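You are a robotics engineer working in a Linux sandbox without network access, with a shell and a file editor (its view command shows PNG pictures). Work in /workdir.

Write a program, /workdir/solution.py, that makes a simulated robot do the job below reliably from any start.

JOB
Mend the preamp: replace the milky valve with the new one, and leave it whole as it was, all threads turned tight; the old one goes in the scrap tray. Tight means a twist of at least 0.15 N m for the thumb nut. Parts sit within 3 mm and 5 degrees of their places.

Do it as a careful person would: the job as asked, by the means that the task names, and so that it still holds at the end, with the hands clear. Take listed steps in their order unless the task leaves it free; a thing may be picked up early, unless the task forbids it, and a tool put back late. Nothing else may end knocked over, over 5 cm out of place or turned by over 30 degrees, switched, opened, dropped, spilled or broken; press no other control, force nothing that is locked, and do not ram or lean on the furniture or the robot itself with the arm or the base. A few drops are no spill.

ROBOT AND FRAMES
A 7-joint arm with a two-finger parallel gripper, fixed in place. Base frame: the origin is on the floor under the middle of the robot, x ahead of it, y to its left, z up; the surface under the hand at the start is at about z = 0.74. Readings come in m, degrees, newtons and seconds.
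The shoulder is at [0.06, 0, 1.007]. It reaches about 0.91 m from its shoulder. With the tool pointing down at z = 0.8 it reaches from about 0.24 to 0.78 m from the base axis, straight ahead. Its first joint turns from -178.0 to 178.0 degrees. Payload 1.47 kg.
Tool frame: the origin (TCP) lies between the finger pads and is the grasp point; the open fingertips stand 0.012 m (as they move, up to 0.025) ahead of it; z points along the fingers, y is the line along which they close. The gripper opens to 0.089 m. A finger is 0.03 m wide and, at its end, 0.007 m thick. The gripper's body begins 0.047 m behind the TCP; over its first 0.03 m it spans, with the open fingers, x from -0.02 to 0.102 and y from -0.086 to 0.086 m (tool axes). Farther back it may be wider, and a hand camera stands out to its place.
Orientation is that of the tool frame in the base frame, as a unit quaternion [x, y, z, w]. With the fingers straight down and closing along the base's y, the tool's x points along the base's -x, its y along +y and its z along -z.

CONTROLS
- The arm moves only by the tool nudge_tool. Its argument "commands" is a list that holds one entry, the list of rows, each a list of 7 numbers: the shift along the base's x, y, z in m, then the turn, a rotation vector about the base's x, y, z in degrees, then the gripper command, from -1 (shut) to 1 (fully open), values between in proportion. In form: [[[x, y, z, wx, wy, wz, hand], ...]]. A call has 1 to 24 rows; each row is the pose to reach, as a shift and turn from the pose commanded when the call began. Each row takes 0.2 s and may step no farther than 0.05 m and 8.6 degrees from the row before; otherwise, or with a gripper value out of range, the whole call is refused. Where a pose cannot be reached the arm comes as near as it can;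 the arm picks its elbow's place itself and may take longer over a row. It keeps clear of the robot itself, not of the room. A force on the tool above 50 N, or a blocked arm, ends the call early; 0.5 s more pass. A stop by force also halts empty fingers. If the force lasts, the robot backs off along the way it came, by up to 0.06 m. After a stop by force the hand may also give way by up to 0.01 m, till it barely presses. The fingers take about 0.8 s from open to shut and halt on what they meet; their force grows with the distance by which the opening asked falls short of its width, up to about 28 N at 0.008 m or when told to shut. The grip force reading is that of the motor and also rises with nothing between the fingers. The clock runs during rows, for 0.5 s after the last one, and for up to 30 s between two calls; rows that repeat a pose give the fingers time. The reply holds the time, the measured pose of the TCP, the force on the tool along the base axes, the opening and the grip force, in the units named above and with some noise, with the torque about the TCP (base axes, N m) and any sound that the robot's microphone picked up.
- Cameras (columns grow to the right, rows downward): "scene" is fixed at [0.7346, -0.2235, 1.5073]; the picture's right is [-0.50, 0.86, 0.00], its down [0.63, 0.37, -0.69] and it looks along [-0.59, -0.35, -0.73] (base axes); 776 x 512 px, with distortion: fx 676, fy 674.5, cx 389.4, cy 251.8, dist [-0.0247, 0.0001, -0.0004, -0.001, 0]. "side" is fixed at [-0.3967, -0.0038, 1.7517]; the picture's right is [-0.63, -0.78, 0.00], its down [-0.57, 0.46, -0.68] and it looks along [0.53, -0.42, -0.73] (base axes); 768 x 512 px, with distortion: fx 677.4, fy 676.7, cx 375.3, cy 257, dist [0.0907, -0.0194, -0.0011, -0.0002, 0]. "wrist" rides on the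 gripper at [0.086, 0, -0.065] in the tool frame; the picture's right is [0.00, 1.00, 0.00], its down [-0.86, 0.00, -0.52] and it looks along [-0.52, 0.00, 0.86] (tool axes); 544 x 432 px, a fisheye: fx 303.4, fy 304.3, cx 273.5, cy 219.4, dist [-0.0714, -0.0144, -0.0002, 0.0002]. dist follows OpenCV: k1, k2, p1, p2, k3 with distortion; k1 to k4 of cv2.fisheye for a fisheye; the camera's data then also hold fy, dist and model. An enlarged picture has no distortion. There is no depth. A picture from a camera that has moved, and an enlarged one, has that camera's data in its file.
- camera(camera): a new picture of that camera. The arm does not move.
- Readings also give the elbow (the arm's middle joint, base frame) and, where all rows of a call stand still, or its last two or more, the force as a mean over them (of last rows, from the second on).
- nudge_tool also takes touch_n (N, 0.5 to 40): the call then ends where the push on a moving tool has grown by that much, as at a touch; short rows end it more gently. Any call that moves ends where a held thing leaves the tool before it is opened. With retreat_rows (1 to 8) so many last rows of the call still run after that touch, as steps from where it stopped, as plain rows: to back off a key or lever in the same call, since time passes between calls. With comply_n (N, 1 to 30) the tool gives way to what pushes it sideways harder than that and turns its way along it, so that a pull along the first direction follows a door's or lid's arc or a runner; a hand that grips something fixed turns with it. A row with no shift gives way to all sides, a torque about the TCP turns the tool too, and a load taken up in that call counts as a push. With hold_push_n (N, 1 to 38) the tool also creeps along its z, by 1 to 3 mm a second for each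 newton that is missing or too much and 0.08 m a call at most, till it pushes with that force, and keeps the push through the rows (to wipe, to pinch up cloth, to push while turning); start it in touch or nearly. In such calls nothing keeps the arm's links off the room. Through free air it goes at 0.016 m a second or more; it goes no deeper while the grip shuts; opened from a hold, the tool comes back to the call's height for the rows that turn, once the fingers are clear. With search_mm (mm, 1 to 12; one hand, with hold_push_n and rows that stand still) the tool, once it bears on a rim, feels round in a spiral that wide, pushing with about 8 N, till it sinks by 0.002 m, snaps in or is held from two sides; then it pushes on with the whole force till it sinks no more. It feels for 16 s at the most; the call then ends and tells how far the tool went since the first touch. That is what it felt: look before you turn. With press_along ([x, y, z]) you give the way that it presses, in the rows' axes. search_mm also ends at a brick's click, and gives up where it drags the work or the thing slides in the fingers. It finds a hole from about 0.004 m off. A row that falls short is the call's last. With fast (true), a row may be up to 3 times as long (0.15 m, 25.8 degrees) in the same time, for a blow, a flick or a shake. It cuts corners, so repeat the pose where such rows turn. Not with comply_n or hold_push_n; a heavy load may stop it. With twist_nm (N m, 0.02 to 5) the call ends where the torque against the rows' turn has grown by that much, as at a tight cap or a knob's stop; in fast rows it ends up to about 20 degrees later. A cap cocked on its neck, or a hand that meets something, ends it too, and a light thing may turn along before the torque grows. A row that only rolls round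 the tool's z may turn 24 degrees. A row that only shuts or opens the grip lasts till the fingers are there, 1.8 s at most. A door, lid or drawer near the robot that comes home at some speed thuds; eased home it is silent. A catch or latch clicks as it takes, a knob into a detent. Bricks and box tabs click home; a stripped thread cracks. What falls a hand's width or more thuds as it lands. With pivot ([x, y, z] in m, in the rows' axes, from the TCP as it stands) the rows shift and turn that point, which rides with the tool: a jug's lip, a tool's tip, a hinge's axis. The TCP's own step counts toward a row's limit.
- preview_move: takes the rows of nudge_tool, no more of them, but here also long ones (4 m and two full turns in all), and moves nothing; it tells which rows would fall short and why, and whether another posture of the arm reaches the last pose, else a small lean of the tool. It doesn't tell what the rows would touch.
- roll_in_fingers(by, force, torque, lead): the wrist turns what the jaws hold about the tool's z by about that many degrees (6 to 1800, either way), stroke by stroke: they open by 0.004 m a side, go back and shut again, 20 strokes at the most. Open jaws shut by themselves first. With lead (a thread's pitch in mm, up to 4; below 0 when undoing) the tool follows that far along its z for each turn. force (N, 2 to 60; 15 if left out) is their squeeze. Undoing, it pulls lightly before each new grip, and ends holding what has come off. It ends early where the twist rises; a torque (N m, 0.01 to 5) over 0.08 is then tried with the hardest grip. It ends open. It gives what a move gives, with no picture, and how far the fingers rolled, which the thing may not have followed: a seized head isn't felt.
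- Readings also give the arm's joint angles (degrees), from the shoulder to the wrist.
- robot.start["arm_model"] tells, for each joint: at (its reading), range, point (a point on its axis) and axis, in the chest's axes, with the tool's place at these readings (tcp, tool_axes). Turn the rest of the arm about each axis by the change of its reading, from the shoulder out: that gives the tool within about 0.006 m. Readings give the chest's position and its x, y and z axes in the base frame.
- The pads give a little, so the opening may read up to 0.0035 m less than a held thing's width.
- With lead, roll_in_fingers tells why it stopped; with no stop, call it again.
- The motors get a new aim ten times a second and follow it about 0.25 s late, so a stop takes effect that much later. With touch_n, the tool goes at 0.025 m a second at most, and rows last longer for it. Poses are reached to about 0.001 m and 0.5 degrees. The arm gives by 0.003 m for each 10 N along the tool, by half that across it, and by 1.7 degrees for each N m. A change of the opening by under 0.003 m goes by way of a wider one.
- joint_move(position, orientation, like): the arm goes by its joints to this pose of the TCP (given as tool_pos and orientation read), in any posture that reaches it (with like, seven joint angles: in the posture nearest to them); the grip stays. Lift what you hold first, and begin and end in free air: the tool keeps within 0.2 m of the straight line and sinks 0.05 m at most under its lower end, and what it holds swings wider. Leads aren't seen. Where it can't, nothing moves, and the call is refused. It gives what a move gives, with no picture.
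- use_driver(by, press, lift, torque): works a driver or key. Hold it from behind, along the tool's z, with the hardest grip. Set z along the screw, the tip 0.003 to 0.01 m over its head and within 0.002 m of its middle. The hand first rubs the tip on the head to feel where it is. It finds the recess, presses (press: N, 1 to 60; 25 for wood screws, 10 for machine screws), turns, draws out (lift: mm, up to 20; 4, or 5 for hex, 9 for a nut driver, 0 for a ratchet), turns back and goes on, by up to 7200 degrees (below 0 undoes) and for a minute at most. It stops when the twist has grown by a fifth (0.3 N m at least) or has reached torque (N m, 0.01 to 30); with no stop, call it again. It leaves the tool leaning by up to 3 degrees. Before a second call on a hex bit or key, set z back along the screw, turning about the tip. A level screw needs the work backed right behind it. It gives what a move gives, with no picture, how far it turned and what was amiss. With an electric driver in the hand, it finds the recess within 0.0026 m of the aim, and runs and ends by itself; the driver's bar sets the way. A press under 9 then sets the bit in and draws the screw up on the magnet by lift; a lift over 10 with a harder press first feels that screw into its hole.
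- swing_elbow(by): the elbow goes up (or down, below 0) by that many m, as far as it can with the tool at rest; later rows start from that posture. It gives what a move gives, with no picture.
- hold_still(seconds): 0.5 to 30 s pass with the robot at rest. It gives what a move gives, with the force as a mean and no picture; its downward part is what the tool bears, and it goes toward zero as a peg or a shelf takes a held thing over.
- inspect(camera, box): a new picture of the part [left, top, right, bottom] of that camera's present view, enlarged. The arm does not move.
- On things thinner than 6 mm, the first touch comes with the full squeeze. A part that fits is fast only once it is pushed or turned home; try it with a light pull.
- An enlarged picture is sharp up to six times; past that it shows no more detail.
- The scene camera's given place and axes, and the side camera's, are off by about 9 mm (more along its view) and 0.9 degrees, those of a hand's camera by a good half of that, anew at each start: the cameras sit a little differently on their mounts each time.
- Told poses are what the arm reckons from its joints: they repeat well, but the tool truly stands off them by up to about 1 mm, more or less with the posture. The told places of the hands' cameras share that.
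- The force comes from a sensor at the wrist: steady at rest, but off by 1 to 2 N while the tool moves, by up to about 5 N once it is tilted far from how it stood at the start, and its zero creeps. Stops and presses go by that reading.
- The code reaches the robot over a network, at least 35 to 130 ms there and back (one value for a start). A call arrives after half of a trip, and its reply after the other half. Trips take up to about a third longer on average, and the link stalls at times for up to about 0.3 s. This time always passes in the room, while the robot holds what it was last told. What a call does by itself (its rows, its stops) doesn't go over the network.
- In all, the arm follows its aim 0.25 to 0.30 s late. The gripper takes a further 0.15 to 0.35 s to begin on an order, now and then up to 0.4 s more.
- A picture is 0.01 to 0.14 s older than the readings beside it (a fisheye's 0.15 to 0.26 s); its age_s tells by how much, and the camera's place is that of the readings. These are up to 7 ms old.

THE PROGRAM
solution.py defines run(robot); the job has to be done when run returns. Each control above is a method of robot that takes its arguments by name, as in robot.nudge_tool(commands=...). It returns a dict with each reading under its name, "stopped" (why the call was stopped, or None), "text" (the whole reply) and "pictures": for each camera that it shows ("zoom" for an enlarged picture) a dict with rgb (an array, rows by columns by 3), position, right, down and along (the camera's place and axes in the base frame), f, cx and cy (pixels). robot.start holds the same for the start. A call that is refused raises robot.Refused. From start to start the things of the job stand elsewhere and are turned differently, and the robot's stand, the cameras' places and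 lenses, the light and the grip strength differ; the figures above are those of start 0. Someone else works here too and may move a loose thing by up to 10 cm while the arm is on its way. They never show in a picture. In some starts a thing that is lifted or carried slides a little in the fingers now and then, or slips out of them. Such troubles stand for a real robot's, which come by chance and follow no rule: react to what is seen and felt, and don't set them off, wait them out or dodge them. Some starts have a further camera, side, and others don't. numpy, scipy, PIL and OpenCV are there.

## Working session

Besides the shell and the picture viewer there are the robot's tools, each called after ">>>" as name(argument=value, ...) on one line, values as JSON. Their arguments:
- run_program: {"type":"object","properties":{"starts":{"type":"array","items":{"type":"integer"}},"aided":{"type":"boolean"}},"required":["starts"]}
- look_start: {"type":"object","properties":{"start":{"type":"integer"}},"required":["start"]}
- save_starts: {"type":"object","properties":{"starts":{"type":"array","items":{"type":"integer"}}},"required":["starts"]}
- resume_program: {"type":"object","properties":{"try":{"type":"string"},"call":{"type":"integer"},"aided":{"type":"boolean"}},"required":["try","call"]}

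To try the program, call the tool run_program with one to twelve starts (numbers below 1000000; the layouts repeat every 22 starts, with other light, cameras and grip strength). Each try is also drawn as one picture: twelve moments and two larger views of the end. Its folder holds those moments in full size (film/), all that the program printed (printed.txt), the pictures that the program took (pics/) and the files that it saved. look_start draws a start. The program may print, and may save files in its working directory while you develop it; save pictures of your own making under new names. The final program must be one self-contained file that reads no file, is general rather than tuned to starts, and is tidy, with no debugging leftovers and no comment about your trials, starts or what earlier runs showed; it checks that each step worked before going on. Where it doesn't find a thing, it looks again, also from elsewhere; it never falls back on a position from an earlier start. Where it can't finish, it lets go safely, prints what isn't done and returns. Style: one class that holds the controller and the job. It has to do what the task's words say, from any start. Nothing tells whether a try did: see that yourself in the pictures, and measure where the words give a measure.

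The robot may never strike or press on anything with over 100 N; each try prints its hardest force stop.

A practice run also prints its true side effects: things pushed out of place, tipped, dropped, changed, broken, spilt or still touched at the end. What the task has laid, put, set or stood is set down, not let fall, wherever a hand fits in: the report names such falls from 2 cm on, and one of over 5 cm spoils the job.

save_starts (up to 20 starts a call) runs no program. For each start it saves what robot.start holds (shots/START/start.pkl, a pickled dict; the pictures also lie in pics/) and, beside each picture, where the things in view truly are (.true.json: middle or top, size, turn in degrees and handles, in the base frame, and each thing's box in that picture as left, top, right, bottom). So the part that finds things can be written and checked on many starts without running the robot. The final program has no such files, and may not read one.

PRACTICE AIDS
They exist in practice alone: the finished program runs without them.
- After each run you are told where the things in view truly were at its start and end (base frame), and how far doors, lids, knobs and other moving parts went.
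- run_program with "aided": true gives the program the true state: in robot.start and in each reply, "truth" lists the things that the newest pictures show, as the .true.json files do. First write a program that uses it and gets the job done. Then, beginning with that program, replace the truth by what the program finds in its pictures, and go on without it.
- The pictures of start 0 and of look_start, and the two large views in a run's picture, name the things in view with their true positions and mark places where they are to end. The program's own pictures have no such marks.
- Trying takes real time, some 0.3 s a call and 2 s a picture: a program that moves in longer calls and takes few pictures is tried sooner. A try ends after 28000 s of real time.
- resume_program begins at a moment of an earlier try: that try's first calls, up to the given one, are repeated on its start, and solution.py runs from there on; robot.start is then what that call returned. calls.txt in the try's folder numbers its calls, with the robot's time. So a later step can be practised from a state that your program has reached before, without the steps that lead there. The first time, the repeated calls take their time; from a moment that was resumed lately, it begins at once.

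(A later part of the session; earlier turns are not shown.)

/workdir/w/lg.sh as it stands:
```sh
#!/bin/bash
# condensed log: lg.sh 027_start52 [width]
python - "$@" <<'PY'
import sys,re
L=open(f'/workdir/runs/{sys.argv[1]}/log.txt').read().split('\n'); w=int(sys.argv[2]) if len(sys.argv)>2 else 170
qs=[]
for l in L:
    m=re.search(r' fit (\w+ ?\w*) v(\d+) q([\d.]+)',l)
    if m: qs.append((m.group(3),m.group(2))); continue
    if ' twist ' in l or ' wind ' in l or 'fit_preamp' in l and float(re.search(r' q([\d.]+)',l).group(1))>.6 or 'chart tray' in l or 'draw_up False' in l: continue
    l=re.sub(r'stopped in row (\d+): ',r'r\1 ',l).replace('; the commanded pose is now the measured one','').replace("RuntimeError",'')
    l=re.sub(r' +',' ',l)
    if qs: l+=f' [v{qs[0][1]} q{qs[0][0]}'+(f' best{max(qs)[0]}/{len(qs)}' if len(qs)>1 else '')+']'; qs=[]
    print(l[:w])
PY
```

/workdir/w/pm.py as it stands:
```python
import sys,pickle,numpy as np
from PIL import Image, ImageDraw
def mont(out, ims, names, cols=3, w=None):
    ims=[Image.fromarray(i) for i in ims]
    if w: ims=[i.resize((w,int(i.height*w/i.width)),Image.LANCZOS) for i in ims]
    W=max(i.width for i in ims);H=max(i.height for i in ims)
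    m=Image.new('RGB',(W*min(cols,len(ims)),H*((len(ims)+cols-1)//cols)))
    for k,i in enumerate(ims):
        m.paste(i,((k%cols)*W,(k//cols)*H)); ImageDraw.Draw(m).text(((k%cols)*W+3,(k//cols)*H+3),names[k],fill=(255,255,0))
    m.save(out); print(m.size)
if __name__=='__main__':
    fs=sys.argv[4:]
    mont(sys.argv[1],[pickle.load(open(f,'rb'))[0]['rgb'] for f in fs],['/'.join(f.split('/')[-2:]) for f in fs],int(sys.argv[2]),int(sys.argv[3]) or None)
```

>>> run_program(starts=[1,2,3,4,5,6,7,8], aided=true)

```text
start 1: the program ran to its end; ended at 437 s after 252 calls; force stops 0; side effects: none; picture: runs/045_start1/film.png
truly, at the start (base frame, m): valve guard middle [0.566, -0.291, 0.859], turned -135.0 degrees; thumb nut middle [0.614, -0.243, 0.892], turned -135.0 degrees; thumb nut middle [0.518, -0.339, 0.892], turned -135.0 degrees; valve middle [0.585, -0.272, 0.828], turned -135.0 degrees; new valve middle [0.43, -0.33, 0.755], turned 158.0 degrees; milky valve middle [0.548, -0.309, 0.828], turned -135.0 degrees; scrap tray top [0.716, -0.174, 0.744], turned -162.0 degrees; pop shield middle [0.357, -0.541, 0.869], turned -85.0 degrees; valve holder middle [0.431, -0.234, 0.751], turned -112.0 degrees; preamp gain knob middle [0.491, -0.306, 0.764], turned to -140.0 degrees (shut -140.0, open 140.0); valve preamp middle [0.583, -0.308, 0.817], turned -135.0 degrees; stand stem middle [0.272, -0.499, 0.78], turned -135.0 degrees; shield holder middle [0.357, -0.541, 0.752], turned -85.0 degrees
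truly, at the end (base frame, m): valve guard middle [0.487, 0.01, 0.766], turned -164.0 degrees; thumb nut middle [0.581, -0.107, 0.748], turned -60.0 degrees; thumb nut middle [0.481, -0.121, 0.748], turned -59.0 degrees; valve middle [0.585, -0.272, 0.828], turned -135.0 degrees; new valve middle [0.43, -0.33, 0.755], turned 158.0 degrees; milky valve middle [0.548, -0.309, 0.828], turned -135.0 degrees; scrap tray top [0.716, -0.174, 0.744], turned -162.0 degrees; pop shield middle [0.357, -0.541, 0.869], turned -85.0 degrees; stand stem middle [0.272, -0.499, 0.78], turned -135.0 degrees; shield holder middle [0.357, -0.541, 0.752], turned -85.0 degrees; stand base middle [0.22, -0.614, 0.758], turned -135.0 degrees
truly, parts that move: preamp gain knob turns from -140 (shut) to 140 (open) degrees: -140 at the start, -140 to -140 on the way, -140 at the end; red power switch turns from -14 (shut) to 14 (open) degrees: -14 at the start, -14 to -14 on the way, -14 at the end; desktop synth cutoff knob turns from -140 (shut) to 140 (open) degrees: 75 at the start, 75 to 75 on the way, 75 at the end; desktop synth volume knob turns from -140 (shut) to 140 (open) degrees: -60 at the start, -60 to -60 on the way, -60 at the end
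Setback: the guard slipped out of the fingers.
Setback: the guard is not where it was thought to be.
Setback: there is no room to grip the guard.
Setback: there is no room to grip the guard.
The preamp is mended.
clock 436.9 real 526 looks 49

start 2: the program ran to its end; ended at 1224 s after 723 calls; force stops 0; side effects: valve guard was dropped, not set down; picture: runs/045_start2/film.png
truly, at the start (base frame, m): valve guard middle [0.566, -0.291, 0.859], turned -135.0 degrees; thumb nut middle [0.614, -0.243, 0.892], turned -135.0 degrees; thumb nut middle [0.518, -0.339, 0.892], turned -135.0 degrees; valve middle [0.585, -0.272, 0.828], turned -135.0 degrees; new valve middle [0.384, -0.203, 0.782], turned 132.0 degrees; milky valve middle [0.548, -0.309, 0.828], turned -135.0 degrees; scrap tray top [0.672, -0.127, 0.744], turned -125.0 degrees; scrap tray middle [0.672, -0.127, 0.754], turned -125.0 degrees
truly, at the end (base frame, m): valve guard middle [0.562, -0.079, 0.772], turned -130.0 degrees; thumb nut middle [0.523, -0.069, 0.748], turned -61.0 degrees; thumb nut middle [0.298, -0.36, 0.748], turned -103.0 degrees; valve middle [0.585, -0.272, 0.828], turned -135.0 degrees; new valve middle [0.384, -0.203, 0.782], turned 132.0 degrees; milky valve middle [0.548, -0.309, 0.828], turned -135.0 degrees; scrap tray top [0.693, -0.134, 0.744], turned -126.0 degrees; scrap tray middle [0.693, -0.134, 0.754], turned -126.0 degrees; valve preamp middle [0.583, -0.308, 0.817], turned -135.0 degrees
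truly, parts that move: red power switch turns from -14 (shut) to 14 (open) degrees: -14 at the start, -14 to -14 on the way, -14 at the end; preamp gain knob turns from -140 (shut) to 140 (open) degrees: -140 at the start, -140 to -140 on the way, -140 at the end; desktop synth cutoff knob turns from -140 (shut) to 140 (open) degrees: 75 at the start, 75 to 75 on the way, 75 at the end; desktop synth volume knob turns from -140 (shut) to 140 (open) degrees: -60 at the start, -60 to -60 on the way, -60 at the end
Setback: the guard slipped out of the fingers.
Setback: the guard slipped out of the fingers.
Setback: the guard is not where it was thought to be.
Setback: the guard slipped out of the fingers.
Setback: the guard slipped out of the fingers.
Setback: the guard slipped out of the fingers.
Setback: the guard slipped out of the fingers.
Setback: the guard is not where it was thought to be.
Setback: the guard slipped out of the fingers.
Setback: the guard is not where it was thought to be.
Setback: the guard is not where it was thought to be.
Setback: the guard is not where it was thought to be.
The preamp is mended.
clock 1223.8 real 1415 looks 162

start 3: the program ran to its end; ended at 686 s after 405 calls; force stops 1, the hardest at 50 N; side effects: none; picture: runs/045_start3/film.png
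truly, at the start (base frame, m): valve guard middle [0.566, -0.291, 0.859], turned -135.0 degrees; thumb nut middle [0.614, -0.243, 0.892], turned -135.0 degrees; thumb nut middle [0.518, -0.339, 0.892], turned -135.0 degrees; valve middle [0.585, -0.272, 0.828], turned -135.0 degrees; new valve middle [0.435, -0.285, 0.782], turned 124.0 degrees; milky valve middle [0.548, -0.309, 0.828], turned -135.0 degrees; scrap tray top [0.725, -0.18, 0.744], turned -137.0 degrees
truly, at the end (base frame, m): valve guard middle [0.56, -0.036, 0.764], turned 146.0 degrees; thumb nut middle [0.396, -0.121, 0.748], turned -81.0 degrees; thumb nut middle [0.309, -0.403, 0.748], turned -99.0 degrees; valve middle [0.585, -0.272, 0.828], turned -135.0 degrees; new valve middle [0.435, -0.285, 0.782], turned 124.0 degrees; milky valve middle [0.548, -0.309, 0.828], turned -135.0 degrees; scrap tray top [0.725, -0.18, 0.744], turned -137.0 degrees; pop shield middle [0.357, -0.541, 0.869], turned -85.0 degrees; stand stem middle [0.272, -0.499, 0.78], turned -135.0 degrees; shield holder middle [0.357, -0.541, 0.752], turned -85.0 degrees; stand base middle [0.22, -0.614, 0.758], turned -135.0 degrees
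truly, parts that move: red power switch turns from -14 (shut) to 14 (open) degrees: -14 at the start, -14 to -14 on the way, -14 at the end; preamp gain knob turns from -140 (shut) to 140 (open) degrees: -140 at the start, -140 to -140 on the way, -140 at the end; desktop synth cutoff knob turns from -140 (shut) to 140 (open) degrees: 75 at the start, 75 to 75 on the way, 75 at the end; desktop synth volume knob turns from -140 (shut) to 140 (open) degrees: -60 at the start, -60 to -60 on the way, -60 at the end
Setback: the right nut slipped out of the fingers.
Setback: the guard slipped out of the fingers.
Setback: the guard slipped out of the fingers.
Setback: the guard is not where it was thought to be.
Setback: the guard slipped out of the fingers.
Setback: there is no room to grip the guard.
Setback: there is no room to grip the guard.
Setback: there is no room to grip the guard.
The preamp is mended.
clock 686.4 real 807 looks 97

start 4: the program ran to its end; ended at 630 s after 373 calls; force stops 0; side effects: none; picture: runs/045_start4/film.png
truly, at the start (base frame, m): valve guard middle [0.556, 0.145, 0.859], turned -90.0 degrees; thumb nut middle [0.556, 0.213, 0.892], turned -90.0 degrees; thumb nut middle [0.556, 0.077, 0.892], turned -90.0 degrees; valve middle [0.556, 0.171, 0.828], turned -90.0 degrees; new valve middle [0.425, 0.303, 0.782], turned 48.0 degrees; milky valve middle [0.556, 0.119, 0.828], turned -90.0 degrees; scrap tray top [0.675, 0.328, 0.744], turned -97.0 degrees; pop shield middle [0.585, -0.18, 0.869], turned -40.0 degrees; preamp gain knob middle [0.513, 0.081, 0.764], turned to -140.0 degrees (shut -140.0, open 140.0); stand stem middle [0.495, -0.21, 0.78], turned -90.0 degrees; shield holder middle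 [0.585, -0.18, 0.752], turned -40.0 degrees; valve preamp middle [0.58, 0.145, 0.817], turned -90.0 degrees; valve holder middle [0.654, -0.053, 0.751], turned -72.0 degrees
truly, at the end (base frame, m): valve guard middle [0.558, 0.037, 0.817], turned -55.0 degrees; thumb nut middle [0.395, 0.124, 0.748], turned -29.0 degrees; thumb nut middle [0.455, -0.036, 0.748], turned -46.0 degrees; valve middle [0.556, 0.171, 0.828], turned -90.0 degrees; new valve middle [0.425, 0.303, 0.782], turned 48.0 degrees; milky valve middle [0.556, 0.119, 0.828], turned -90.0 degrees; scrap tray top [0.675, 0.328, 0.744], turned -97.0 degrees; pop shield middle [0.585, -0.18, 0.869], turned -40.0 degrees; preamp gain knob middle [0.513, 0.081, 0.764], turned to -140.0 degrees (shut -140.0, open 140.0); valve holder middle [0.654, -0.053, 0.751], turned -72.0 degrees; valve preamp middle [0.58, 0.145, 0.817], turned -90.0 degrees; shield holder middle [0.585, -0.18, 0.752], turned -40.0 degrees; stand stem middle [0.495, -0.21, 0.78], turned -90.0 degrees
truly, parts that move: preamp gain knob turns from -140 (shut) to 140 (open) degrees: -140 at the start, -140 to -140 on the way, -140 at the end; red power switch turns from -14 (shut) to 14 (open) degrees: -14 at the start, -14 to -14 on the way, -14 at the end; desktop synth cutoff knob turns from -140 (shut) to 140 (open) degrees: 75 at the start, 75 to 75 on the way, 75 at the end; desktop synth volume knob turns from -140 (shut) to 140 (open) degrees: -60 at the start, -60 to -60 on the way, -60 at the end
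Setback: the guard slipped out of the fingers.
Setback: the guard slipped out of the fingers.
Setback: the guard slipped out of the fingers.
Setback: there is no room to grip the guard.
Setback: the guard is not where it was thought to be.
Setback: the guard is not where it was thought to be.
The preamp is mended.
clock 630.3 real 759 looks 76

start 5: the program ran to its end; ended at 775 s after 456 calls; force stops 0; side effects: none; picture: runs/045_start5/film.png
truly, at the start (base frame, m): valve guard middle [0.245, -0.556, 0.859], turned -180.0 degrees; thumb nut middle [0.313, -0.556, 0.892], turned -180.0 degrees; thumb nut middle [0.177, -0.556, 0.892], turned -180.0 degrees; valve middle [0.271, -0.556, 0.828], turned -180.0 degrees; new valve middle [0.149, -0.383, 0.782], turned -61.0 degrees; milky valve middle [0.219, -0.556, 0.828], turned -180.0 degrees; scrap tray top [0.433, -0.566, 0.744], turned 168.0 degrees; preamp gain knob middle [0.181, -0.513, 0.764], turned to -140.0 degrees (shut -140.0, open 140.0); valve preamp middle [0.245, -0.58, 0.817], turned -180.0 degrees; pop shield middle [-0.08, -0.585, 0.869], turned -130.0 degrees; valve holder middle [0.027, -0.538, 0.751], turned 161.0 degrees
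truly, at the end (base frame, m): valve guard middle [0.072, -0.451, 0.776], turned -135.0 degrees; thumb nut middle [0.344, -0.417, 0.748], turned -103.0 degrees; thumb nut middle [0.204, -0.336, 0.748], turned -158.0 degrees; valve middle [0.271, -0.555, 0.828], turned -180.0 degrees; new valve middle [0.413, -0.394, 0.756], turned -22.0 degrees; milky valve middle [0.219, -0.556, 0.828], turned -180.0 degrees; scrap tray top [0.433, -0.566, 0.744], turned 168.0 degrees; preamp gain knob middle [0.181, -0.513, 0.764], turned to -140.0 degrees (shut -140.0, open 140.0)
truly, parts that move: preamp gain knob turns from -140 (shut) to 140 (open) degrees: -140 at the start, -140 to -140 on the way, -140 at the end; red power switch turns from -14 (shut) to 14 (open) degrees: -14 at the start, -14 to -14 on the way, -14 at the end; desktop synth cutoff knob turns from -140 (shut) to 140 (open) degrees: 75 at the start, 75 to 75 on the way, 75 at the end; desktop synth volume knob turns from -140 (shut) to 140 (open) degrees: -60 at the start, -60 to -60 on the way, -60 at the end
Setback: the guard slipped out of the fingers.
Setback: the guard slipped out of the fingers.
Setback: the guard slipped out of the fingers.
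Setback: the guard slipped out of the fingers.
Setback: there is no room to grip the guard.
Setback: there is no room to grip the guard.
Setback: there is no room to grip the guard.
The preamp is mended.
clock 774.6 real 905 looks 96

start 6: the program ran to its end; ended at 479 s after 286 calls; force stops 0; side effects: none; picture: runs/045_start6/film.png
truly, at the start (base frame, m): valve guard middle [0.602, -0.326, 0.859], turned -135.0 degrees; thumb nut middle [0.65, -0.278, 0.892], turned -135.0 degrees; thumb nut middle [0.554, -0.374, 0.892], turned -135.0 degrees; valve middle [0.62, -0.308, 0.828], turned -135.0 degrees; new valve middle [0.298, -0.354, 0.755], turned -104.0 degrees; milky valve middle [0.583, -0.344, 0.828], turned -135.0 degrees; scrap tray top [0.739, -0.216, 0.744], turned -137.0 degrees; pop shield middle [0.392, -0.576, 0.869], turned -85.0 degrees; stand stem middle [0.308, -0.534, 0.78], turned -135.0 degrees
truly, at the end (base frame, m): valve guard middle [0.623, -0.124, 0.819], turned 74.0 degrees; thumb nut middle [0.503, -0.198, 0.748], turned -75.0 degrees; thumb nut middle [0.432, -0.27, 0.748], turned -94.0 degrees; valve middle [0.62, -0.308, 0.828], turned -135.0 degrees; new valve middle [0.298, -0.354, 0.755], turned -104.0 degrees; milky valve middle [0.583, -0.344, 0.828], turned -135.0 degrees; scrap tray top [0.739, -0.216, 0.744], turned -137.0 degrees; pop shield middle [0.392, -0.576, 0.869], turned -85.0 degrees; stand stem middle [0.308, -0.534, 0.78], turned -135.0 degrees; shield holder middle [0.392, -0.576, 0.752], turned -85.0 degrees; stand base middle [0.256, -0.649, 0.758], turned -135.0 degrees; valve holder middle [0.395, -0.371, 0.751], turned -100.0 degrees
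truly, parts that move: preamp gain knob turns from -140 (shut) to 140 (open) degrees: -140 at the start, -140 to -140 on the way, -140 at the end; red power switch turns from -14 (shut) to 14 (open) degrees: -14 at the start, -14 to -14 on the way, -14 at the end; desktop synth cutoff knob turns from -140 (shut) to 140 (open) degrees: 75 at the start, 75 to 75 on the way, 75 at the end
Setback: the guard slipped out of the fingers.
Setback: the guard is not where it was thought to be.
Setback: the guard slipped out of the fingers.
Setback: there is no room to grip the guard.
The preamp is mended.
clock 478.7 real 571 looks 54

start 7: the program ran to its end; ended at 1267 s after 810 calls; force stops 0; side effects: none; picture: runs/045_start7/film.png
truly, at the start (base frame, m): valve guard middle [0.637, -0.291, 0.859], turned -135.0 degrees; thumb nut middle [0.685, -0.243, 0.892], turned -135.0 degrees; thumb nut middle [0.589, -0.339, 0.892], turned -135.0 degrees; valve middle [0.655, -0.272, 0.828], turned -135.0 degrees; new valve middle [0.503, -0.407, 0.782], turned -35.0 degrees; milky valve middle [0.619, -0.309, 0.828], turned -135.0 degrees; scrap tray top [0.729, -0.137, 0.744], turned -144.0 degrees
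truly, at the end (base frame, m): valve guard middle [0.637, -0.3, 0.865], turned -135.0 degrees; thumb nut middle [0.552, -0.15, 0.748], turned -75.0 degrees; thumb nut middle [0.453, -0.192, 0.748], turned -82.0 degrees; valve middle [0.655, -0.272, 0.828], turned -135.0 degrees; new valve middle [0.503, -0.407, 0.782], turned -35.0 degrees; milky valve middle [0.618, -0.309, 0.828], turned -135.0 degrees; scrap tray top [0.729, -0.137, 0.744], turned -144.0 degrees; pop shield middle [0.428, -0.541, 0.869], turned -85.0 degrees; stand stem middle [0.343, -0.499, 0.78], turned -135.0 degrees; shield holder middle [0.428, -0.541, 0.752], turned -85.0 degrees; stand base middle [0.291, -0.614, 0.758], turned -135.0 degrees
truly, parts that move: preamp gain knob turns from -140 (shut) to 140 (open) degrees: -140 at the start, -140 to -140 on the way, -140 at the end; red power switch turns from -14 (shut) to 14 (open) degrees: -14 at the start, -14 to -14 on the way, -14 at the end; desktop synth cutoff knob turns from -140 (shut) to 140 (open) degrees: 75 at the start, 75 to 75 on the way, 75 at the end
Setback: the guard slipped out of the fingers.
Setback: the fingers met something on their way down.
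Setback: the preamp cannot be made out.
Setback: the preamp cannot be made out.
Setback: the preamp cannot be made out.
Setback: the preamp cannot be made out.
Setback: the preamp cannot be made out.
Setback: the preamp cannot be made out.
Setback: the preamp cannot be made out.
Setback: the preamp cannot be made out.
Setback: the preamp cannot be made out.
Setback: the preamp cannot be made out.
Setback: the preamp cannot be made out.
Setback: the preamp cannot be made out.
Setback: the preamp cannot be made out.
Setback: the preamp cannot be made out.
Setback: the preamp cannot be made out.
Setback: the preamp cannot be made out.
Setback: the preamp cannot be made out.
Setback: the preamp cannot be made out.
Setback: the preamp cannot be made out.
Setback: the preamp cannot be made out.
Setback: the preamp cannot be made out.
Setback: the preamp cannot be made out.
Setback: the preamp cannot be made out.
Setback: the preamp cannot be made out.
Setback: the preamp cannot be made out.
Setback: the preamp cannot be made out.
Not done: take off the guard; find the milky valve; put the milky valve in the scrap tray; fit the new valve; refit the guard; refit and tighten the left nut; refit and tighten the right nut.
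clock 1266.5 real 1423 looks 265

start 8: the program ran to its end; ended at 456 s after 261 calls; force stops 0; side effects: none; picture: runs/045_start8/film.png
truly, at the start (base frame, m): valve guard middle [0.556, 0.095, 0.859], turned -90.0 degrees; thumb nut middle [0.556, 0.163, 0.892], turned -90.0 degrees; thumb nut middle [0.556, 0.027, 0.892], turned -90.0 degrees; valve middle [0.556, 0.121, 0.828], turned -90.0 degrees; new valve middle [0.507, -0.129, 0.782], turned -11.0 degrees; milky valve middle [0.556, 0.069, 0.828], turned -90.0 degrees; scrap tray top [0.615, 0.29, 0.744], turned -74.0 degrees; scrap tray middle [0.615, 0.29, 0.754], turned -74.0 degrees; yellow synth lead middle [0.565, 0.401, 0.743]; valve preamp middle [0.58, 0.095, 0.817], turned -90.0 degrees; red power switch middle [0.691, 0.522, 0.856], turned to -14.0 degrees (shut -14.0, open 14.0); preamp gain knob middle [0.513, 0.031, 0.764], turned to -140.0 degrees (shut -140.0, open 140.0); valve holder middle [0.418, 0.033, 0.751], turned -90.0 degrees; yellow synth plug middle [0.683, 0.389, 0.747], turned -86.0 degrees; yellow synth plug middle [0.68, 0.431, 0.747], turned -86.0 degrees
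truly, at the end (base frame, m): valve guard middle [0.29, 0.193, 0.766], turned -96.0 degrees; thumb nut middle [0.416, 0.175, 0.748], turned -11.0 degrees; thumb nut middle [0.436, 0.275, 0.748], turned 18.0 degrees; valve middle [0.556, 0.121, 0.828], turned -90.0 degrees; new valve middle [0.507, -0.129, 0.782], turned -11.0 degrees; milky valve middle [0.556, 0.069, 0.828], turned -90.0 degrees; scrap tray top [0.615, 0.29, 0.744], turned -74.0 degrees
truly, parts that move: red power switch turns from -14 (shut) to 14 (open) degrees: -14 at the start, -14 to -14 on the way, -14 at the end; preamp gain knob turns from -140 (shut) to 140 (open) degrees: -140 at the start, -140 to -140 on the way, -140 at the end; desktop synth cutoff knob turns from -140 (shut) to 140 (open) degrees: 75 at the start, 75 to 75 on the way, 75 at the end; desktop synth volume knob turns from -140 (shut) to 140 (open) degrees: -60 at the start, -60 to -60 on the way, -60 at the end
Setback: the guard slipped out of the fingers.
Setback: there is no room to grip the guard.
Setback: there is no room to grip the guard.
Setback: there is no room to grip the guard.
The preamp is mended.
clock 455.6 real 533 looks 51
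```

```bash
cd /workdir; for r in 1 2 3 4 5 6 7 8; do echo "## $r"; w/lg.sh 045_start$r 400 | grep -E "DROP|SETBACK|chart guard|located guard|50 N|force on the tool rose|above" | sed -e "s/\['drop_guard.*\] call/call/; s/\['_drop_guard.*\] call/call/" | cut -c1-130 | awk '/located/{if(p){next};p=1;print;next}{p=0;print}' | grep -v "slipped out" | sed -n '2,$p' | head -$([ $r = 7 ] && echo 6 || echo 40); done
```

```text
## 1
 349.1 DROP guard from (-60.4,-45.2,964.0) -> (-155.7,-268.8,766.0) tilt 90
 349.1 chart guard at (-140.0,-240.0,764.5) lean 0.0 err (9.2,-31.5,-1.5) tilt 90 yaw -1
 360.4 SETBACK ('the guard is not where it was thought to be') call 205 view 31 [v31 q0.34 best0.37/10]
 391.0 chart guard at (-152.0,-268.0,766.0) lean 90.0 err (-2.1,-3.2,-0.0) tilt 90 yaw -1
 391.0 SETBACK ('there is no room to grip the guard') call 227 view 40
 430.4 chart guard at (-156.0,-268.0,764.5) lean 180.0 err (0.7,-0.4,-1.5) tilt 90 yaw -1
 430.4 SETBACK ('there is no room to grip the guard') call 250 view 49
## 2
 352.3 DROP guard from (-131.9,-77.6,920.8) -> (-80.1,-290.5,766.0) tilt 90
 352.3 chart guard at (-84.0,-252.0,766.0) lean 90.0 err (30.0,-24.4,-0.0) tilt 90 yaw -3
 361.6 located guard at (-79.9,-290.7,767.1) lean 89.9 err (-0.3,0.1,1.1) tilt 90 yaw 1 [v31 q0.33 best0.89/10]
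 478.7 DROP guard from (-137.9,-63.8,964.0) -> (-94.9,-226.1,764.0) tilt 180
 478.7 chart guard at (-92.0,-228.0,764.5) lean 180.0 err (-3.4,-0.7,0.5) tilt 180 yaw 2
 490.2 located guard at (-94.8,-228.8,767.6) lean 174.0 err (-1.9,1.8,3.6) tilt 180 yaw -0 [v48 q0.76 best0.84/10]
 496.9 SETBACK ('the guard is not where it was thought to be') call 297 view 50 [v50 q0.49 best0.60/10]
 533.5 chart guard at (-92.0,-224.0,764.5) lean 180.0 err (-0.6,-3.6,0.5) tilt 180 yaw 2
 545.0 located guard at (-95.1,-225.7,764.6) lean 180.0 err (0.4,-0.2,0.6) tilt 180 yaw -0 [v60 q0.73 best0.73/10]
 668.9 DROP guard from (-155.2,-75.2,964.0) -> (-58.8,-207.0,764.0) tilt 180
 668.9 chart guard at (-56.0,-208.0,764.5) lean 180.0 err (-2.7,-1.3,0.5) tilt 180 yaw -1
 680.0 located guard at (-58.3,-206.3,764.5) lean 180.0 err (0.1,-0.9,0.5) tilt 180 yaw 0 [v77 q0.79 best0.79/10]
 769.3 chart guard at (-244.0,-220.0,764.5) lean 0.0 err (-0.3,2.2,0.5) tilt 0 yaw -1
 784.8 located guard at (-241.6,-218.3,764.6) lean 0.0 err (-0.8,-0.7,0.6) tilt 0 yaw -0 [v91 q1.00]
 841.5 DROP guard from (0.0,-0.0,964.0) -> (6.3,0.8,873.0) tilt 4
 881.6 located guard at (-273.9,-215.7,764.7) lean 0.0 err (-1.1,0.3,0.7) tilt 0 yaw -0 [v104 q1.00]
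 939.5 DROP guard from (-66.3,-29.2,964.0) -> (-37.6,-142.0,764.0) tilt 180
 939.5 chart guard at (-36.0,-144.0,764.5) lean 180.0 err (-2.5,0.3,0.5) tilt 180 yaw -2
 951.5 located guard at (-37.5,-143.1,764.8) lean 180.0 err (-0.8,0.7,0.8) tilt 180 yaw 0 [v115 q0.83]
1019.5 SETBACK ('the guard is not where it was thought to be') call 604 view 121 [v121 q0.44 best0.49/10]
1052.6 chart guard at (-300.0,-252.0,764.5) lean 0.0 err (-5.4,-6.6,0.5) tilt 0 yaw 2
1068.3 located guard at (-307.5,-252.2,764.8) lean 0.0 err (-0.3,-1.1,0.8) tilt 0 yaw 0 [v131 q0.99]
1122.6 DROP guard from (-72.2,-30.5,964.2) -> (-147.2,-152.5,772.0) tilt 158
1122.6 chart guard at (-144.0,-160.0,764.5) lean 180.0 err (-7.5,3.0,-7.5) tilt 158 yaw -5
1131.4 SETBACK ('the guard is not where it was thought to be') call 668 view 142 [v142 q0.35 best0.60/10]
1167.6 chart guard at (-104.0,-144.0,764.5) lean 0.0 err (-24.5,-36.6,-7.5) tilt 158 yaw 5
1176.6 SETBACK ('the guard is not where it was thought to be') call 695 view 152 [v152 q0.22 best0.51/10]
1211.9 chart guard at (-124.0,-152.0,764.5) lean 0.0 err (-16.0,-16.8,-7.5) tilt 158 yaw 5
1219.9 SETBACK ('the guard is not where it was thought to be') call 721 view 162 [v162 q0.41 best0.47/10]
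## 3
 262.5 ! 143 {'touch_n': 3} z 0.78 F [-0.1, -0.3, 3.2] stops so far: 1, the hardest at 50 N | r2 the force on the tool changed by 
 263.4 ! 144 {} z 0.7805 F [1.1, -0.9, 3.8] stops so far: 1, the hardest at 50 N
 264.6 ! 145 {} z 1.1583 F [-0.3, -0.2, 0.1] stops so far: 1, the hardest at 50 N
 267.4 ! 146 {} z 1.1602 F [0.2, -0.1, 0.4] stops so far: 1, the hardest at 50 N
 268.3 ! 147 {} z 1.16 F [-0.1, 0.0, 0.2] stops so far: 1, the hardest at 50 N
 270.1 ! 148 {} z 1.1604 F [-0.3, -0.2, 0.1] stops so far: 1, the hardest at 50 N
 274.0 ! 149 {} z 1.0996 F [-0.2, -0.1, 0.2] stops so far: 1, the hardest at 50 N
 275.3 ! 151 {} z 1.1001 F [-0.1, -0.3, 0.2] stops so far: 1, the hardest at 50 N
 277.7 ! 153 {} z 1.1 F [0.0, -0.2, 0.0] stops so far: 1, the hardest at 50 N
 280.2 ! 155 {} z 1.0995 F [-0.2, 0.0, 0.3] stops so far: 1, the hardest at 50 N
 284.3 ! 157 {} z 1.1004 F [0.0, -0.1, 0.0] stops so far: 1, the hardest at 50 N
 286.7 ! 159 {} z 1.0999 F [-0.2, 0.0, 0.3] stops so far: 1, the hardest at 50 N
 289.2 ! 161 {} z 1.1006 F [0.0, -0.3, 0.4] stops so far: 1, the hardest at 50 N
 293.1 ! 163 {} z 1.1 F [-0.3, -0.2, 0.2] stops so far: 1, the hardest at 50 N
 295.7 ! 165 {} z 1.0998 F [0.1, -0.3, -0.1] stops so far: 1, the hardest at 50 N
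 297.9 ! 167 {} z 1.0996 F [-0.2, -0.4, -0.1] stops so far: 1, the hardest at 50 N
 303.5 ! 168 {} z 0.9486 F [-0.2, -0.2, 0.0] stops so far: 1, the hardest at 50 N
 305.3 ! 170 {} z 0.928 F [-0.1, -0.1, 0.1] stops so far: 1, the hardest at 50 N
 306.4 ! 171 {'touch_n': 5} z 0.888 F [-0.2, -0.1, 0.4] stops so far: 1, the hardest at 50 N
 308.8 ! 172 {} z 0.8882 F [-0.3, -0.1, 0.5] stops so far: 1, the hardest at 50 N
 310.6 ! 173 {} z 0.8913 F [-0.2, 0.0, -1.0] stops so far: 1, the hardest at 50 N
 312.1 ! 174 {} z 0.8967 F [-0.3, 0.1, -1.1] stops so far: 1, the hardest at 50 N
 313.5 ! 175 {} z 0.9029 F [-0.2, -0.1, -1.0] stops so far: 1, the hardest at 50 N
 314.9 ! 176 {} z 0.9534 F [-0.4, -0.1, -1.1] stops so far: 1, the hardest at 50 N
 316.6 ! 177 {} z 0.9679 F [-0.1, -0.1, -0.7] stops so far: 1, the hardest at 50 N
 318.1 ! 178 {} z 0.8286 F [-0.2, -0.4, -1.3] stops so far: 1, the hardest at 50 N
 321.2 ! 180 {} z 0.8122 F [-0.4, -0.1, -1.0] stops so far: 1, the hardest at 50 N
 322.3 ! 181 {'touch_n': 3} z 0.8002 F [-0.4, -0.2, -0.6] stops so far: 1, the hardest at 50 N
 323.7 ! 182 {'touch_n': 3} z 0.7934 F [-0.1, 0.1, 0.3] stops so far: 1, the hardest at 50 N | r8 the force on the tool changed by
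 325.9 ! 183 {'touch_n': 3} z 0.7933 F [-0.3, 0.0, 0.3] stops so far: 1, the hardest at 50 N | r3 the force on the tool changed by
 327.1 ! 184 {} z 0.7933 F [-0.4, -0.1, 0.0] stops so far: 1, the hardest at 50 N
 328.4 ! 185 {} z 0.7933 F [-0.3, -0.2, 0.2] stops so far: 1, the hardest at 50 N
 329.7 ! 186 {} z 0.8534 F [-0.1, -0.5, 0.3] stops so far: 1, the hardest at 50 N
 331.1 ! 187 {} z 0.8535 F [-0.1, -0.2, 0.1] stops so far: 1, the hardest at 50 N
 332.4 located guard at (-121.0,-240.2,764.9) lean 0.0 err (-1.4,0.3,0.9) tilt 0 yaw 0 [v29 q1.00]
 332.4 ! 189 {} z 0.8536 F [-0.5, 0.0, 0.2] stops so far: 1, the hardest at 50 N
 334.0 ! 190 {} z 0.833 F [-0.4, 0.0, 0.4] stops so far: 1, the hardest at 50 N
 335.0 located guard at (-121.4,-240.0,765.1) lean 0.0 err (-1.0,0.5,1.1) tilt 0 yaw 0 [v30 q1.00]
 335.0 ! 192 {'touch_n': 5} z 0.7935 F [-0.6, -0.1, 0.3] stops so far: 1, the hardest at 50 N
 337.5 ! 193 {} z 0.7937 F [-1.3, 0.2, 1.0] stops so far: 1, the hardest at 50 N
## 4
 355.6 DROP guard from (0.0,-0.3,964.0) -> (-9.5,-0.2,872.0) tilt 0
 392.3 located guard at (290.4,-182.4,764.4) lean 0.0 err (0.0,-0.4,0.4) tilt 0 yaw -0 [v33 q0.97]
 447.4 DROP guard from (-0.0,-0.0,964.1) -> (2.5,-1.2,872.0) tilt 0
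 483.6 located guard at (302.5,-181.0,764.4) lean 0.0 err (-0.7,-0.5,0.4) tilt 0 yaw -0 [v46 q0.99]
 538.4 DROP guard from (73.1,-14.5,964.0) -> (107.5,2.1,817.0) tilt 74
 538.4 chart guard at (-8.0,100.0,764.5) lean 0.0 err (98.2,115.2,-52.5) tilt 74 yaw -5
 538.4 SETBACK ('there is no room to grip the guard') call 319 view 56
 577.0 chart guard at (96.0,-4.0,764.5) lean 0.0 err (-6.1,11.5,-52.5) tilt 74 yaw -15
 584.6 SETBACK ('the guard is not where it was thought to be') call 345 view 66 [v66 q0.17 best0.26/10]
 619.2 chart guard at (156.0,32.0,764.5) lean 0.0 err (29.8,-48.6,-52.5) tilt 74 yaw 5
 626.7 SETBACK ('the guard is not where it was thought to be') call 371 view 76 [v76 q0.24 best0.38/10]
## 5
 340.5 chart guard at (-220.0,-224.0,764.5) lean 0.0 err (0.1,1.2,0.5) tilt 0 yaw -0
 350.3 located guard at (-219.6,-223.4,764.6) lean 0.0 err (-0.3,0.6,0.6) tilt 0 yaw 0 [v31 q1.00]
 404.6 DROP guard from (-103.1,-74.3,949.0) -> (-82.9,-211.6,764.0) tilt 180
 404.6 chart guard at (-80.0,-212.0,764.5) lean 180.0 err (-2.9,0.4,0.5) tilt 180 yaw 5
 414.4 located guard at (-82.3,-211.8,764.5) lean 180.0 err (-0.6,0.2,0.5) tilt 180 yaw 1 [v42 q0.82]
 463.7 chart guard at (-144.0,-220.0,764.5) lean 180.0 err (-4.9,0.3,0.5) tilt 180 yaw -3
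 473.7 located guard at (-147.8,-219.6,766.3) lean 178.9 err (-1.0,-0.1,2.3) tilt 180 yaw -0 [v53 q0.68 best0.73/10]
 602.5 DROP guard from (116.4,-44.0,954.7) -> (172.0,-104.4,776.0) tilt 172
 602.5 chart guard at (172.0,-104.0,764.5) lean 180.0 err (-0.0,-0.4,-11.5) tilt 172 yaw -5
 637.3 SETBACK ('there is no room to grip the guard') call 373 view 72
 671.0 chart guard at (176.0,-104.0,764.5) lean 180.0 err (-4.0,-0.4,-11.5) tilt 172 yaw -5
 700.8 SETBACK ('there is no room to grip the guard') call 413 view 84
 738.0 chart guard at (176.0,-104.0,764.5) lean 180.0 err (-4.0,-0.4,-11.5) tilt 172 yaw -5
 770.6 SETBACK ('there is no room to grip the guard') call 454 view 96
## 6
 335.9 DROP guard from (-61.8,-44.7,964.0) -> (-97.9,-286.4,766.0) tilt 90
 335.9 chart guard at (-104.0,-288.0,766.0) lean 90.0 err (3.2,5.4,-0.0) tilt 90 yaw -3
 346.8 located guard at (-103.7,-285.2,763.8) lean 89.6 err (5.0,3.2,-2.2) tilt 90 yaw 0 [v31 q0.64 best0.69/10]
 379.1 SETBACK ('the guard is not where it was thought to be') call 226 view 34 [v34 q0.27 best0.39/10]
 410.6 chart guard at (-132.0,-180.0,820.0) lean 90.0 err (-21.8,35.7,1.0) tilt 88 yaw -179
 420.1 located guard at (-122.8,-138.6,818.0) lean 88.8 err (0.9,-0.2,-1.0) tilt 88 yaw 5 [v44 q0.30 best0.74/10]
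 472.1 chart guard at (-160.0,-124.0,820.0) lean 90.0 err (4.6,-0.3,1.0) tilt 88 yaw 11
 472.1 SETBACK ('there is no room to grip the guard') call 284 view 54
## 7
 348.7 DROP guard from (-0.0,0.1,964.0) -> (6.2,6.8,865.0) tilt 31
 360.7 SETBACK ('the fingers met something on their way down') ['take_off_guard', 'take_out', 'over_seat', 'reach_down'] call 209 
 395.4 SETBACK ('the preamp cannot be made out') ['recover', 'survey', 'study_preamp', 'require'] call 232 view 40
 428.5 SETBACK ('the preamp cannot be made out') ['recover', 'survey', 'study_preamp', 'require'] call 255 view 49
 461.6 SETBACK ('the preamp cannot be made out') ['recover', 'survey', 'study_preamp', 'require'] call 278 view 58
 494.9 SETBACK ('the preamp cannot be made out') ['recover', 'survey', 'study_preamp', 'require'] call 301 view 67
## 8
 339.8 DROP guard from (-91.6,-68.2,964.0) -> (-98.3,-266.4,766.0) tilt 90
 339.8 chart guard at (-96.0,-232.0,766.0) lean 90.0 err (34.4,-2.2,0.0) tilt 90 yaw 6
 349.2 located guard at (-98.6,-266.2,765.4) lean 89.8 err (0.3,0.3,-0.6) tilt 90 yaw 0 [v31 q0.23 best0.90/10]
 349.2 SETBACK ('there is no room to grip the guard') call 203 view 31
 386.6 chart guard at (-96.0,-232.0,766.0) lean 90.0 err (34.4,-2.2,0.0) tilt 90 yaw 6
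 399.4 located guard at (-98.2,-265.9,766.7) lean 89.8 err (0.6,-0.0,0.7) tilt 90 yaw 1 [v41 q0.23 best0.92/10]
 399.4 SETBACK ('there is no room to grip the guard') call 231 view 41
 436.9 chart guard at (-96.0,-232.0,766.0) lean 90.0 err (34.4,-2.2,0.0) tilt 90 yaw 6
 450.1 located guard at (-98.2,-266.0,765.7) lean 89.8 err (0.4,-0.1,-0.3) tilt 90 yaw 0 [v51 q0.23 best0.94/10]
 450.1 SETBACK ('there is no room to grip the guard') call 259 view 51
```

```bash
cd /workdir; grep -n -m1 "stops so far" runs/045_start3/log.txt | cut -c1-60; n=$(grep -n -m1 "stops so far" runs/045_start3/log.txt | cut -d: -f1); sed -n "$((n-12)),$((n+14))p" runs/045_start3/log.txt | sed 's/stops so far: 1, the hardest at 50 N//' | cut -c1-250; grep -h -c "stops so far" runs/0[34]*/log.txt | grep -v '^0' | wc -l; grep -l "stops so far" runs/0[34]*/log.txt
```

```text
79: 261.1  ! 142 {'touch_n': 3} z 0.7783 F [-0.2, -0.2, 0.2]
 228.0  draw_up False 0.0 [0.2, 0.4, -6.25, 0.2]
 233.4  twist -324 z 0.9145 F [0.1, 0.2, 0.1] push 0.1 M 0.0 j -25.6 148.3
 234.6  wind 162 F [-0.2, -0.9, 0.2] off (-0.4,-0.1) felt (0.5,-0.1) open 0.0249
 238.0  twist 324 z 0.9150 F [-0.2, -0.3, 0.1] push 0.1 M -0.02 j 20.6 -162.5
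 240.4  draw_up False 0.0 [0.19, 0.1, -6.36, 0.2]
 245.4  twist -324 z 0.9163 F [0.0, -0.1, 0.4] push 0.4 M 0.0 j -26.1 148.9
 246.8  wind 162 F [-0.5, 0.3, 0.0] off (0.0,0.3) felt (0.5,-0.1) open 0.0249
 250.2  twist 324 z 0.9165 F [0.2, -0.1, 0.0] push 0.0 M 0.0 j 21.8 -161.8
 254.5  draw_up True 10.8 [-0.31, -0.3, -0.25]
 255.3  place right nut (260.0,-100.0,756.0) h 15 room 48 arm [   0.4     0.     32.03 -118.07]
 259.9  fit right nut v17 q0.91 moved (0.1,-0.4,0.0)
 259.9  in hand right nut change (-0.3,0.3,-0.0) at (260.7,-100.8,782.4) lean 0.2 err (-0.8,-0.0,0.4) tilt 0 yaw 19
 261.1  ! 142 {'touch_n': 3} z 0.7783 F [-0.2, -0.2, 0.2]  | stopped in row 5: the force on the tool passed its limit at 50 N (the readings are from after the stop); the commanded pose is now the measured one
 262.5  ! 143 {'touch_n': 3} z 0.78 F [-0.1, -0.3, 3.2]  | stopped in row 2: the force on the tool changed by as much as was asked; the commanded pose now lies on the row's line, as far along as the tool got
 263.4  SETBACK RuntimeError('the right nut slipped out of the fingers') ['take_off_nut', 'park', 'bring_down', 'lower', 'lower', 'move', 'follow', '_drop_nudge', 'nudge', 'nudge'] call 143 view 17
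 263.4  == recover call 143
 263.4  ! 144 {} z 0.7805 F [1.1, -0.9, 3.8] 
 264.6  ! 145 {} z 1.1583 F [-0.3, -0.2, 0.1] 
 267.4  ! 146 {} z 1.1602 F [0.2, -0.1, 0.4] 
 268.3  ! 147 {} z 1.16 F [-0.1, 0.0, 0.2] 
 270.1  ! 148 {} z 1.1604 F [-0.3, -0.2, 0.1] 
 274.0  ! 149 {} z 1.0996 F [-0.2, -0.1, 0.2] 
 275.3  ! 151 {} z 1.1001 F [-0.1, -0.3, 0.2] 
 277.7  ! 153 {} z 1.1 F [0.0, -0.2, 0.0] 
 280.2  ! 155 {} z 1.0995 F [-0.2, 0.0, 0.3] 
 284.3  ! 157 {} z 1.1004 F [0.0, -0.1, 0.0] 
 286.7  ! 159 {} z 1.0999 F [-0.2, 0.0, 0.3] 
1
runs/045_start3/log.txt
```

```bash
cd /workdir; w/lg.sh 045_start3 400 | grep -E "DROP|SETBACK|chart guard|located guard" | cut -c1-150 | tail -14;  w/lg.sh 045_start6 200 | sed -n '/346.8/,$p' | grep -v -E "chart (left|right|new)|preamp at" | cut -c1-170; python w/pm.py /tmp/a.png 4 400 runs/045_start1/v041.pkl runs/045_start8/v031.pkl runs/045_start3/v089.pkl runs/045_start5/v065.pkl runs/045_start6/v034.pkl runs/045_start2/v142.pkl runs/045_start2/v121.pkl runs/045_start7/v031.pkl
```

```text
 442.0 located guard at (-125.3,-230.8,764.6) lean 0.0 err (-0.7,-0.2,0.6) tilt 0 yaw 1 [v51 q0.99]
 444.6 located guard at (-133.8,-222.5,767.3) lean 2.3 err (-19.7,-45.1,3.3) tilt 0 yaw -0 [v52 q0.10 best0.61/10]
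 447.3 SETBACK ('the guard is not where it was thought to be') ['_drop_guard', 'pick_upright', 'pick_up', 'locate', 'locate'] call 261 view 53 [v53 q0
 482.1 chart guard at (-188.0,-244.0,764.5) lean 0.0 err (-3.6,-0.6,0.5) tilt 0 yaw -2
 491.4 located guard at (-190.4,-243.3,765.8) lean 0.0 err (-1.4,0.6,1.8) tilt 0 yaw -0 [v63 q0.99]
 494.2 located guard at (-190.1,-242.7,765.5) lean 0.0 err (-1.3,-0.0,1.5) tilt 0 yaw -0 [v64 q1.00]
 508.8 SETBACK ('the guard slipped out of the fingers') ['_drop_guard', 'travel', 'follow', '_drop_nudge', 'shift', '_drop_nudge', 'nudge', 'nudge'] c
 546.4 DROP guard from (-58.4,-46.4,964.0) -> (-175.5,-183.9,764.0) tilt 180
 546.4 chart guard at (-172.0,-184.0,764.5) lean 180.0 err (-2.5,-2.4,0.5) tilt 180 yaw -1
 578.0 SETBACK ('there is no room to grip the guard') ['_drop_guard', 'pick_upright', 'pick_up', 'choose_grasp', 'choose_grasp', 'require'] call 340 v
 613.6 chart guard at (-176.0,-184.0,764.5) lean 180.0 err (0.3,0.5,0.5) tilt 180 yaw -1
 644.9 SETBACK ('there is no room to grip the guard') ['_drop_guard', 'pick_upright', 'pick_up', 'choose_grasp', 'choose_grasp', 'require'] call 381 v
 679.2 chart guard at (-176.0,-184.0,764.5) lean 180.0 err (0.3,0.5,0.5) tilt 180 yaw -1
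 679.2 SETBACK ('there is no room to grip the guard') ['_drop_guard', 'pick_upright', 'pick_up', 'choose_grasp', 'choose_grasp', 'require'] call 403 v
 346.8 located guard at (-103.7,-285.2,763.8) lean 89.6 err (5.0,3.2,-2.2) tilt 90 yaw 0 [v31 q0.64 best0.69/10]
 346.8 grasp guard h 163 lean 61 room 117 arm [ 0.62 19.59 115.66 161.4 ]
 349.4 located guard at (-104.3,-284.9,763.8) lean 89.6 err (5.6,3.5,-2.2) tilt 90 yaw -0 [v32 q0.71 best0.72/10]
 355.1 place guard (-146.2,-163.7,820.0) h -15 room 100 arm [ 0.61 16.83 95.6 -32.36]
 364.1 in hand guard change (0.0,0.0,0.0) at (-140.2,-139.8,855.9) lean 90.0 err (13.4,10.0,4.9) tilt 90 yaw -170 [v33 q0.21 best0.30/3]
 366.8 ! 219 {'touch_n': 3} z 0.8861 F [0.9, -0.8, 0.0] r5 the force on the tool changed by as much as was asked; the commanded pose now lies on the row's line, as far al
 368.3 ! 220 {'touch_n': 3} z 0.8861 F [0.3, -0.9, 0.3] r3 the force on the tool changed by as much as was asked; the commanded pose now lies on the row's line, as far al
 369.5 lower gap 5.6 push 0.3
 369.5 let go at [ 0.6199 -0.1165 0.8861] F [0.3, -0.9, 0.3] grip 27.3 0.0492
 373.1 grasp guard h 75 lean 30 room 123 arm [ 0.42 45.45 34.67 -89.94]
 379.1 SETBACK ('the guard is not where it was thought to be') ['_drop_guard', 'pick_upright', 'pick_up', 'locate', 'locate'] call 226 view 34 [v34 q0.27 best0.39/10]
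 379.1 == recover call 226
 410.6 chart guard at (-132.0,-180.0,820.0) lean 90.0 err (-21.8,35.7,1.0) tilt 88 yaw -179
 410.6 == _drop_guard call 248
 410.6 grasp guard h -100 lean 30 room 34 arm [ 0.57 16.46 89.4 30.61]
 420.1 located guard at (-122.8,-138.6,818.0) lean 88.8 err (0.9,-0.2,-1.0) tilt 88 yaw 5 [v44 q0.30 best0.74/10]
 420.1 grasp guard h 79 lean 29 room 113 arm [ 0.4 44.51 30.27 -96.56]
 430.9 located guard at (-123.8,-140.2,818.6) lean 87.5 err (0.4,1.7,-0.4) tilt 88 yaw -0 [v45 q0.65 best0.79/10]
 436.4 place guard (-300.0,-240.0,789.0) h -135 room 184 arm [ 0.61 48.97 93.29 135. ]
 437.8 ! 261 {} z 0.9184 F [0.6, -0.3, 1.4] r10 the held thing left the tool
 440.3 SETBACK ('the guard slipped out of the fingers') ['_drop_guard', 'pick_upright', 'park', 'bring_down', '_travel', 'travel', 'follow', '_drop_nudge', 'nudge', 'nudg
 440.3 == recover call 261
 472.1 fit_preamp v54 q0.59 stray 1.4
 472.1 chart guard at (-160.0,-124.0,820.0) lean 90.0 err (4.6,-0.3,1.0) tilt 88 yaw 11
 472.1 == _drop_guard call 284
 472.1 SETBACK ('there is no room to grip the guard') ['_drop_guard', 'pick_upright', 'pick_up', 'choose_grasp', 'choose_grasp', 'require'] call 284 view 54
 472.1 == stand_clear call 284

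(1600, 634)
```

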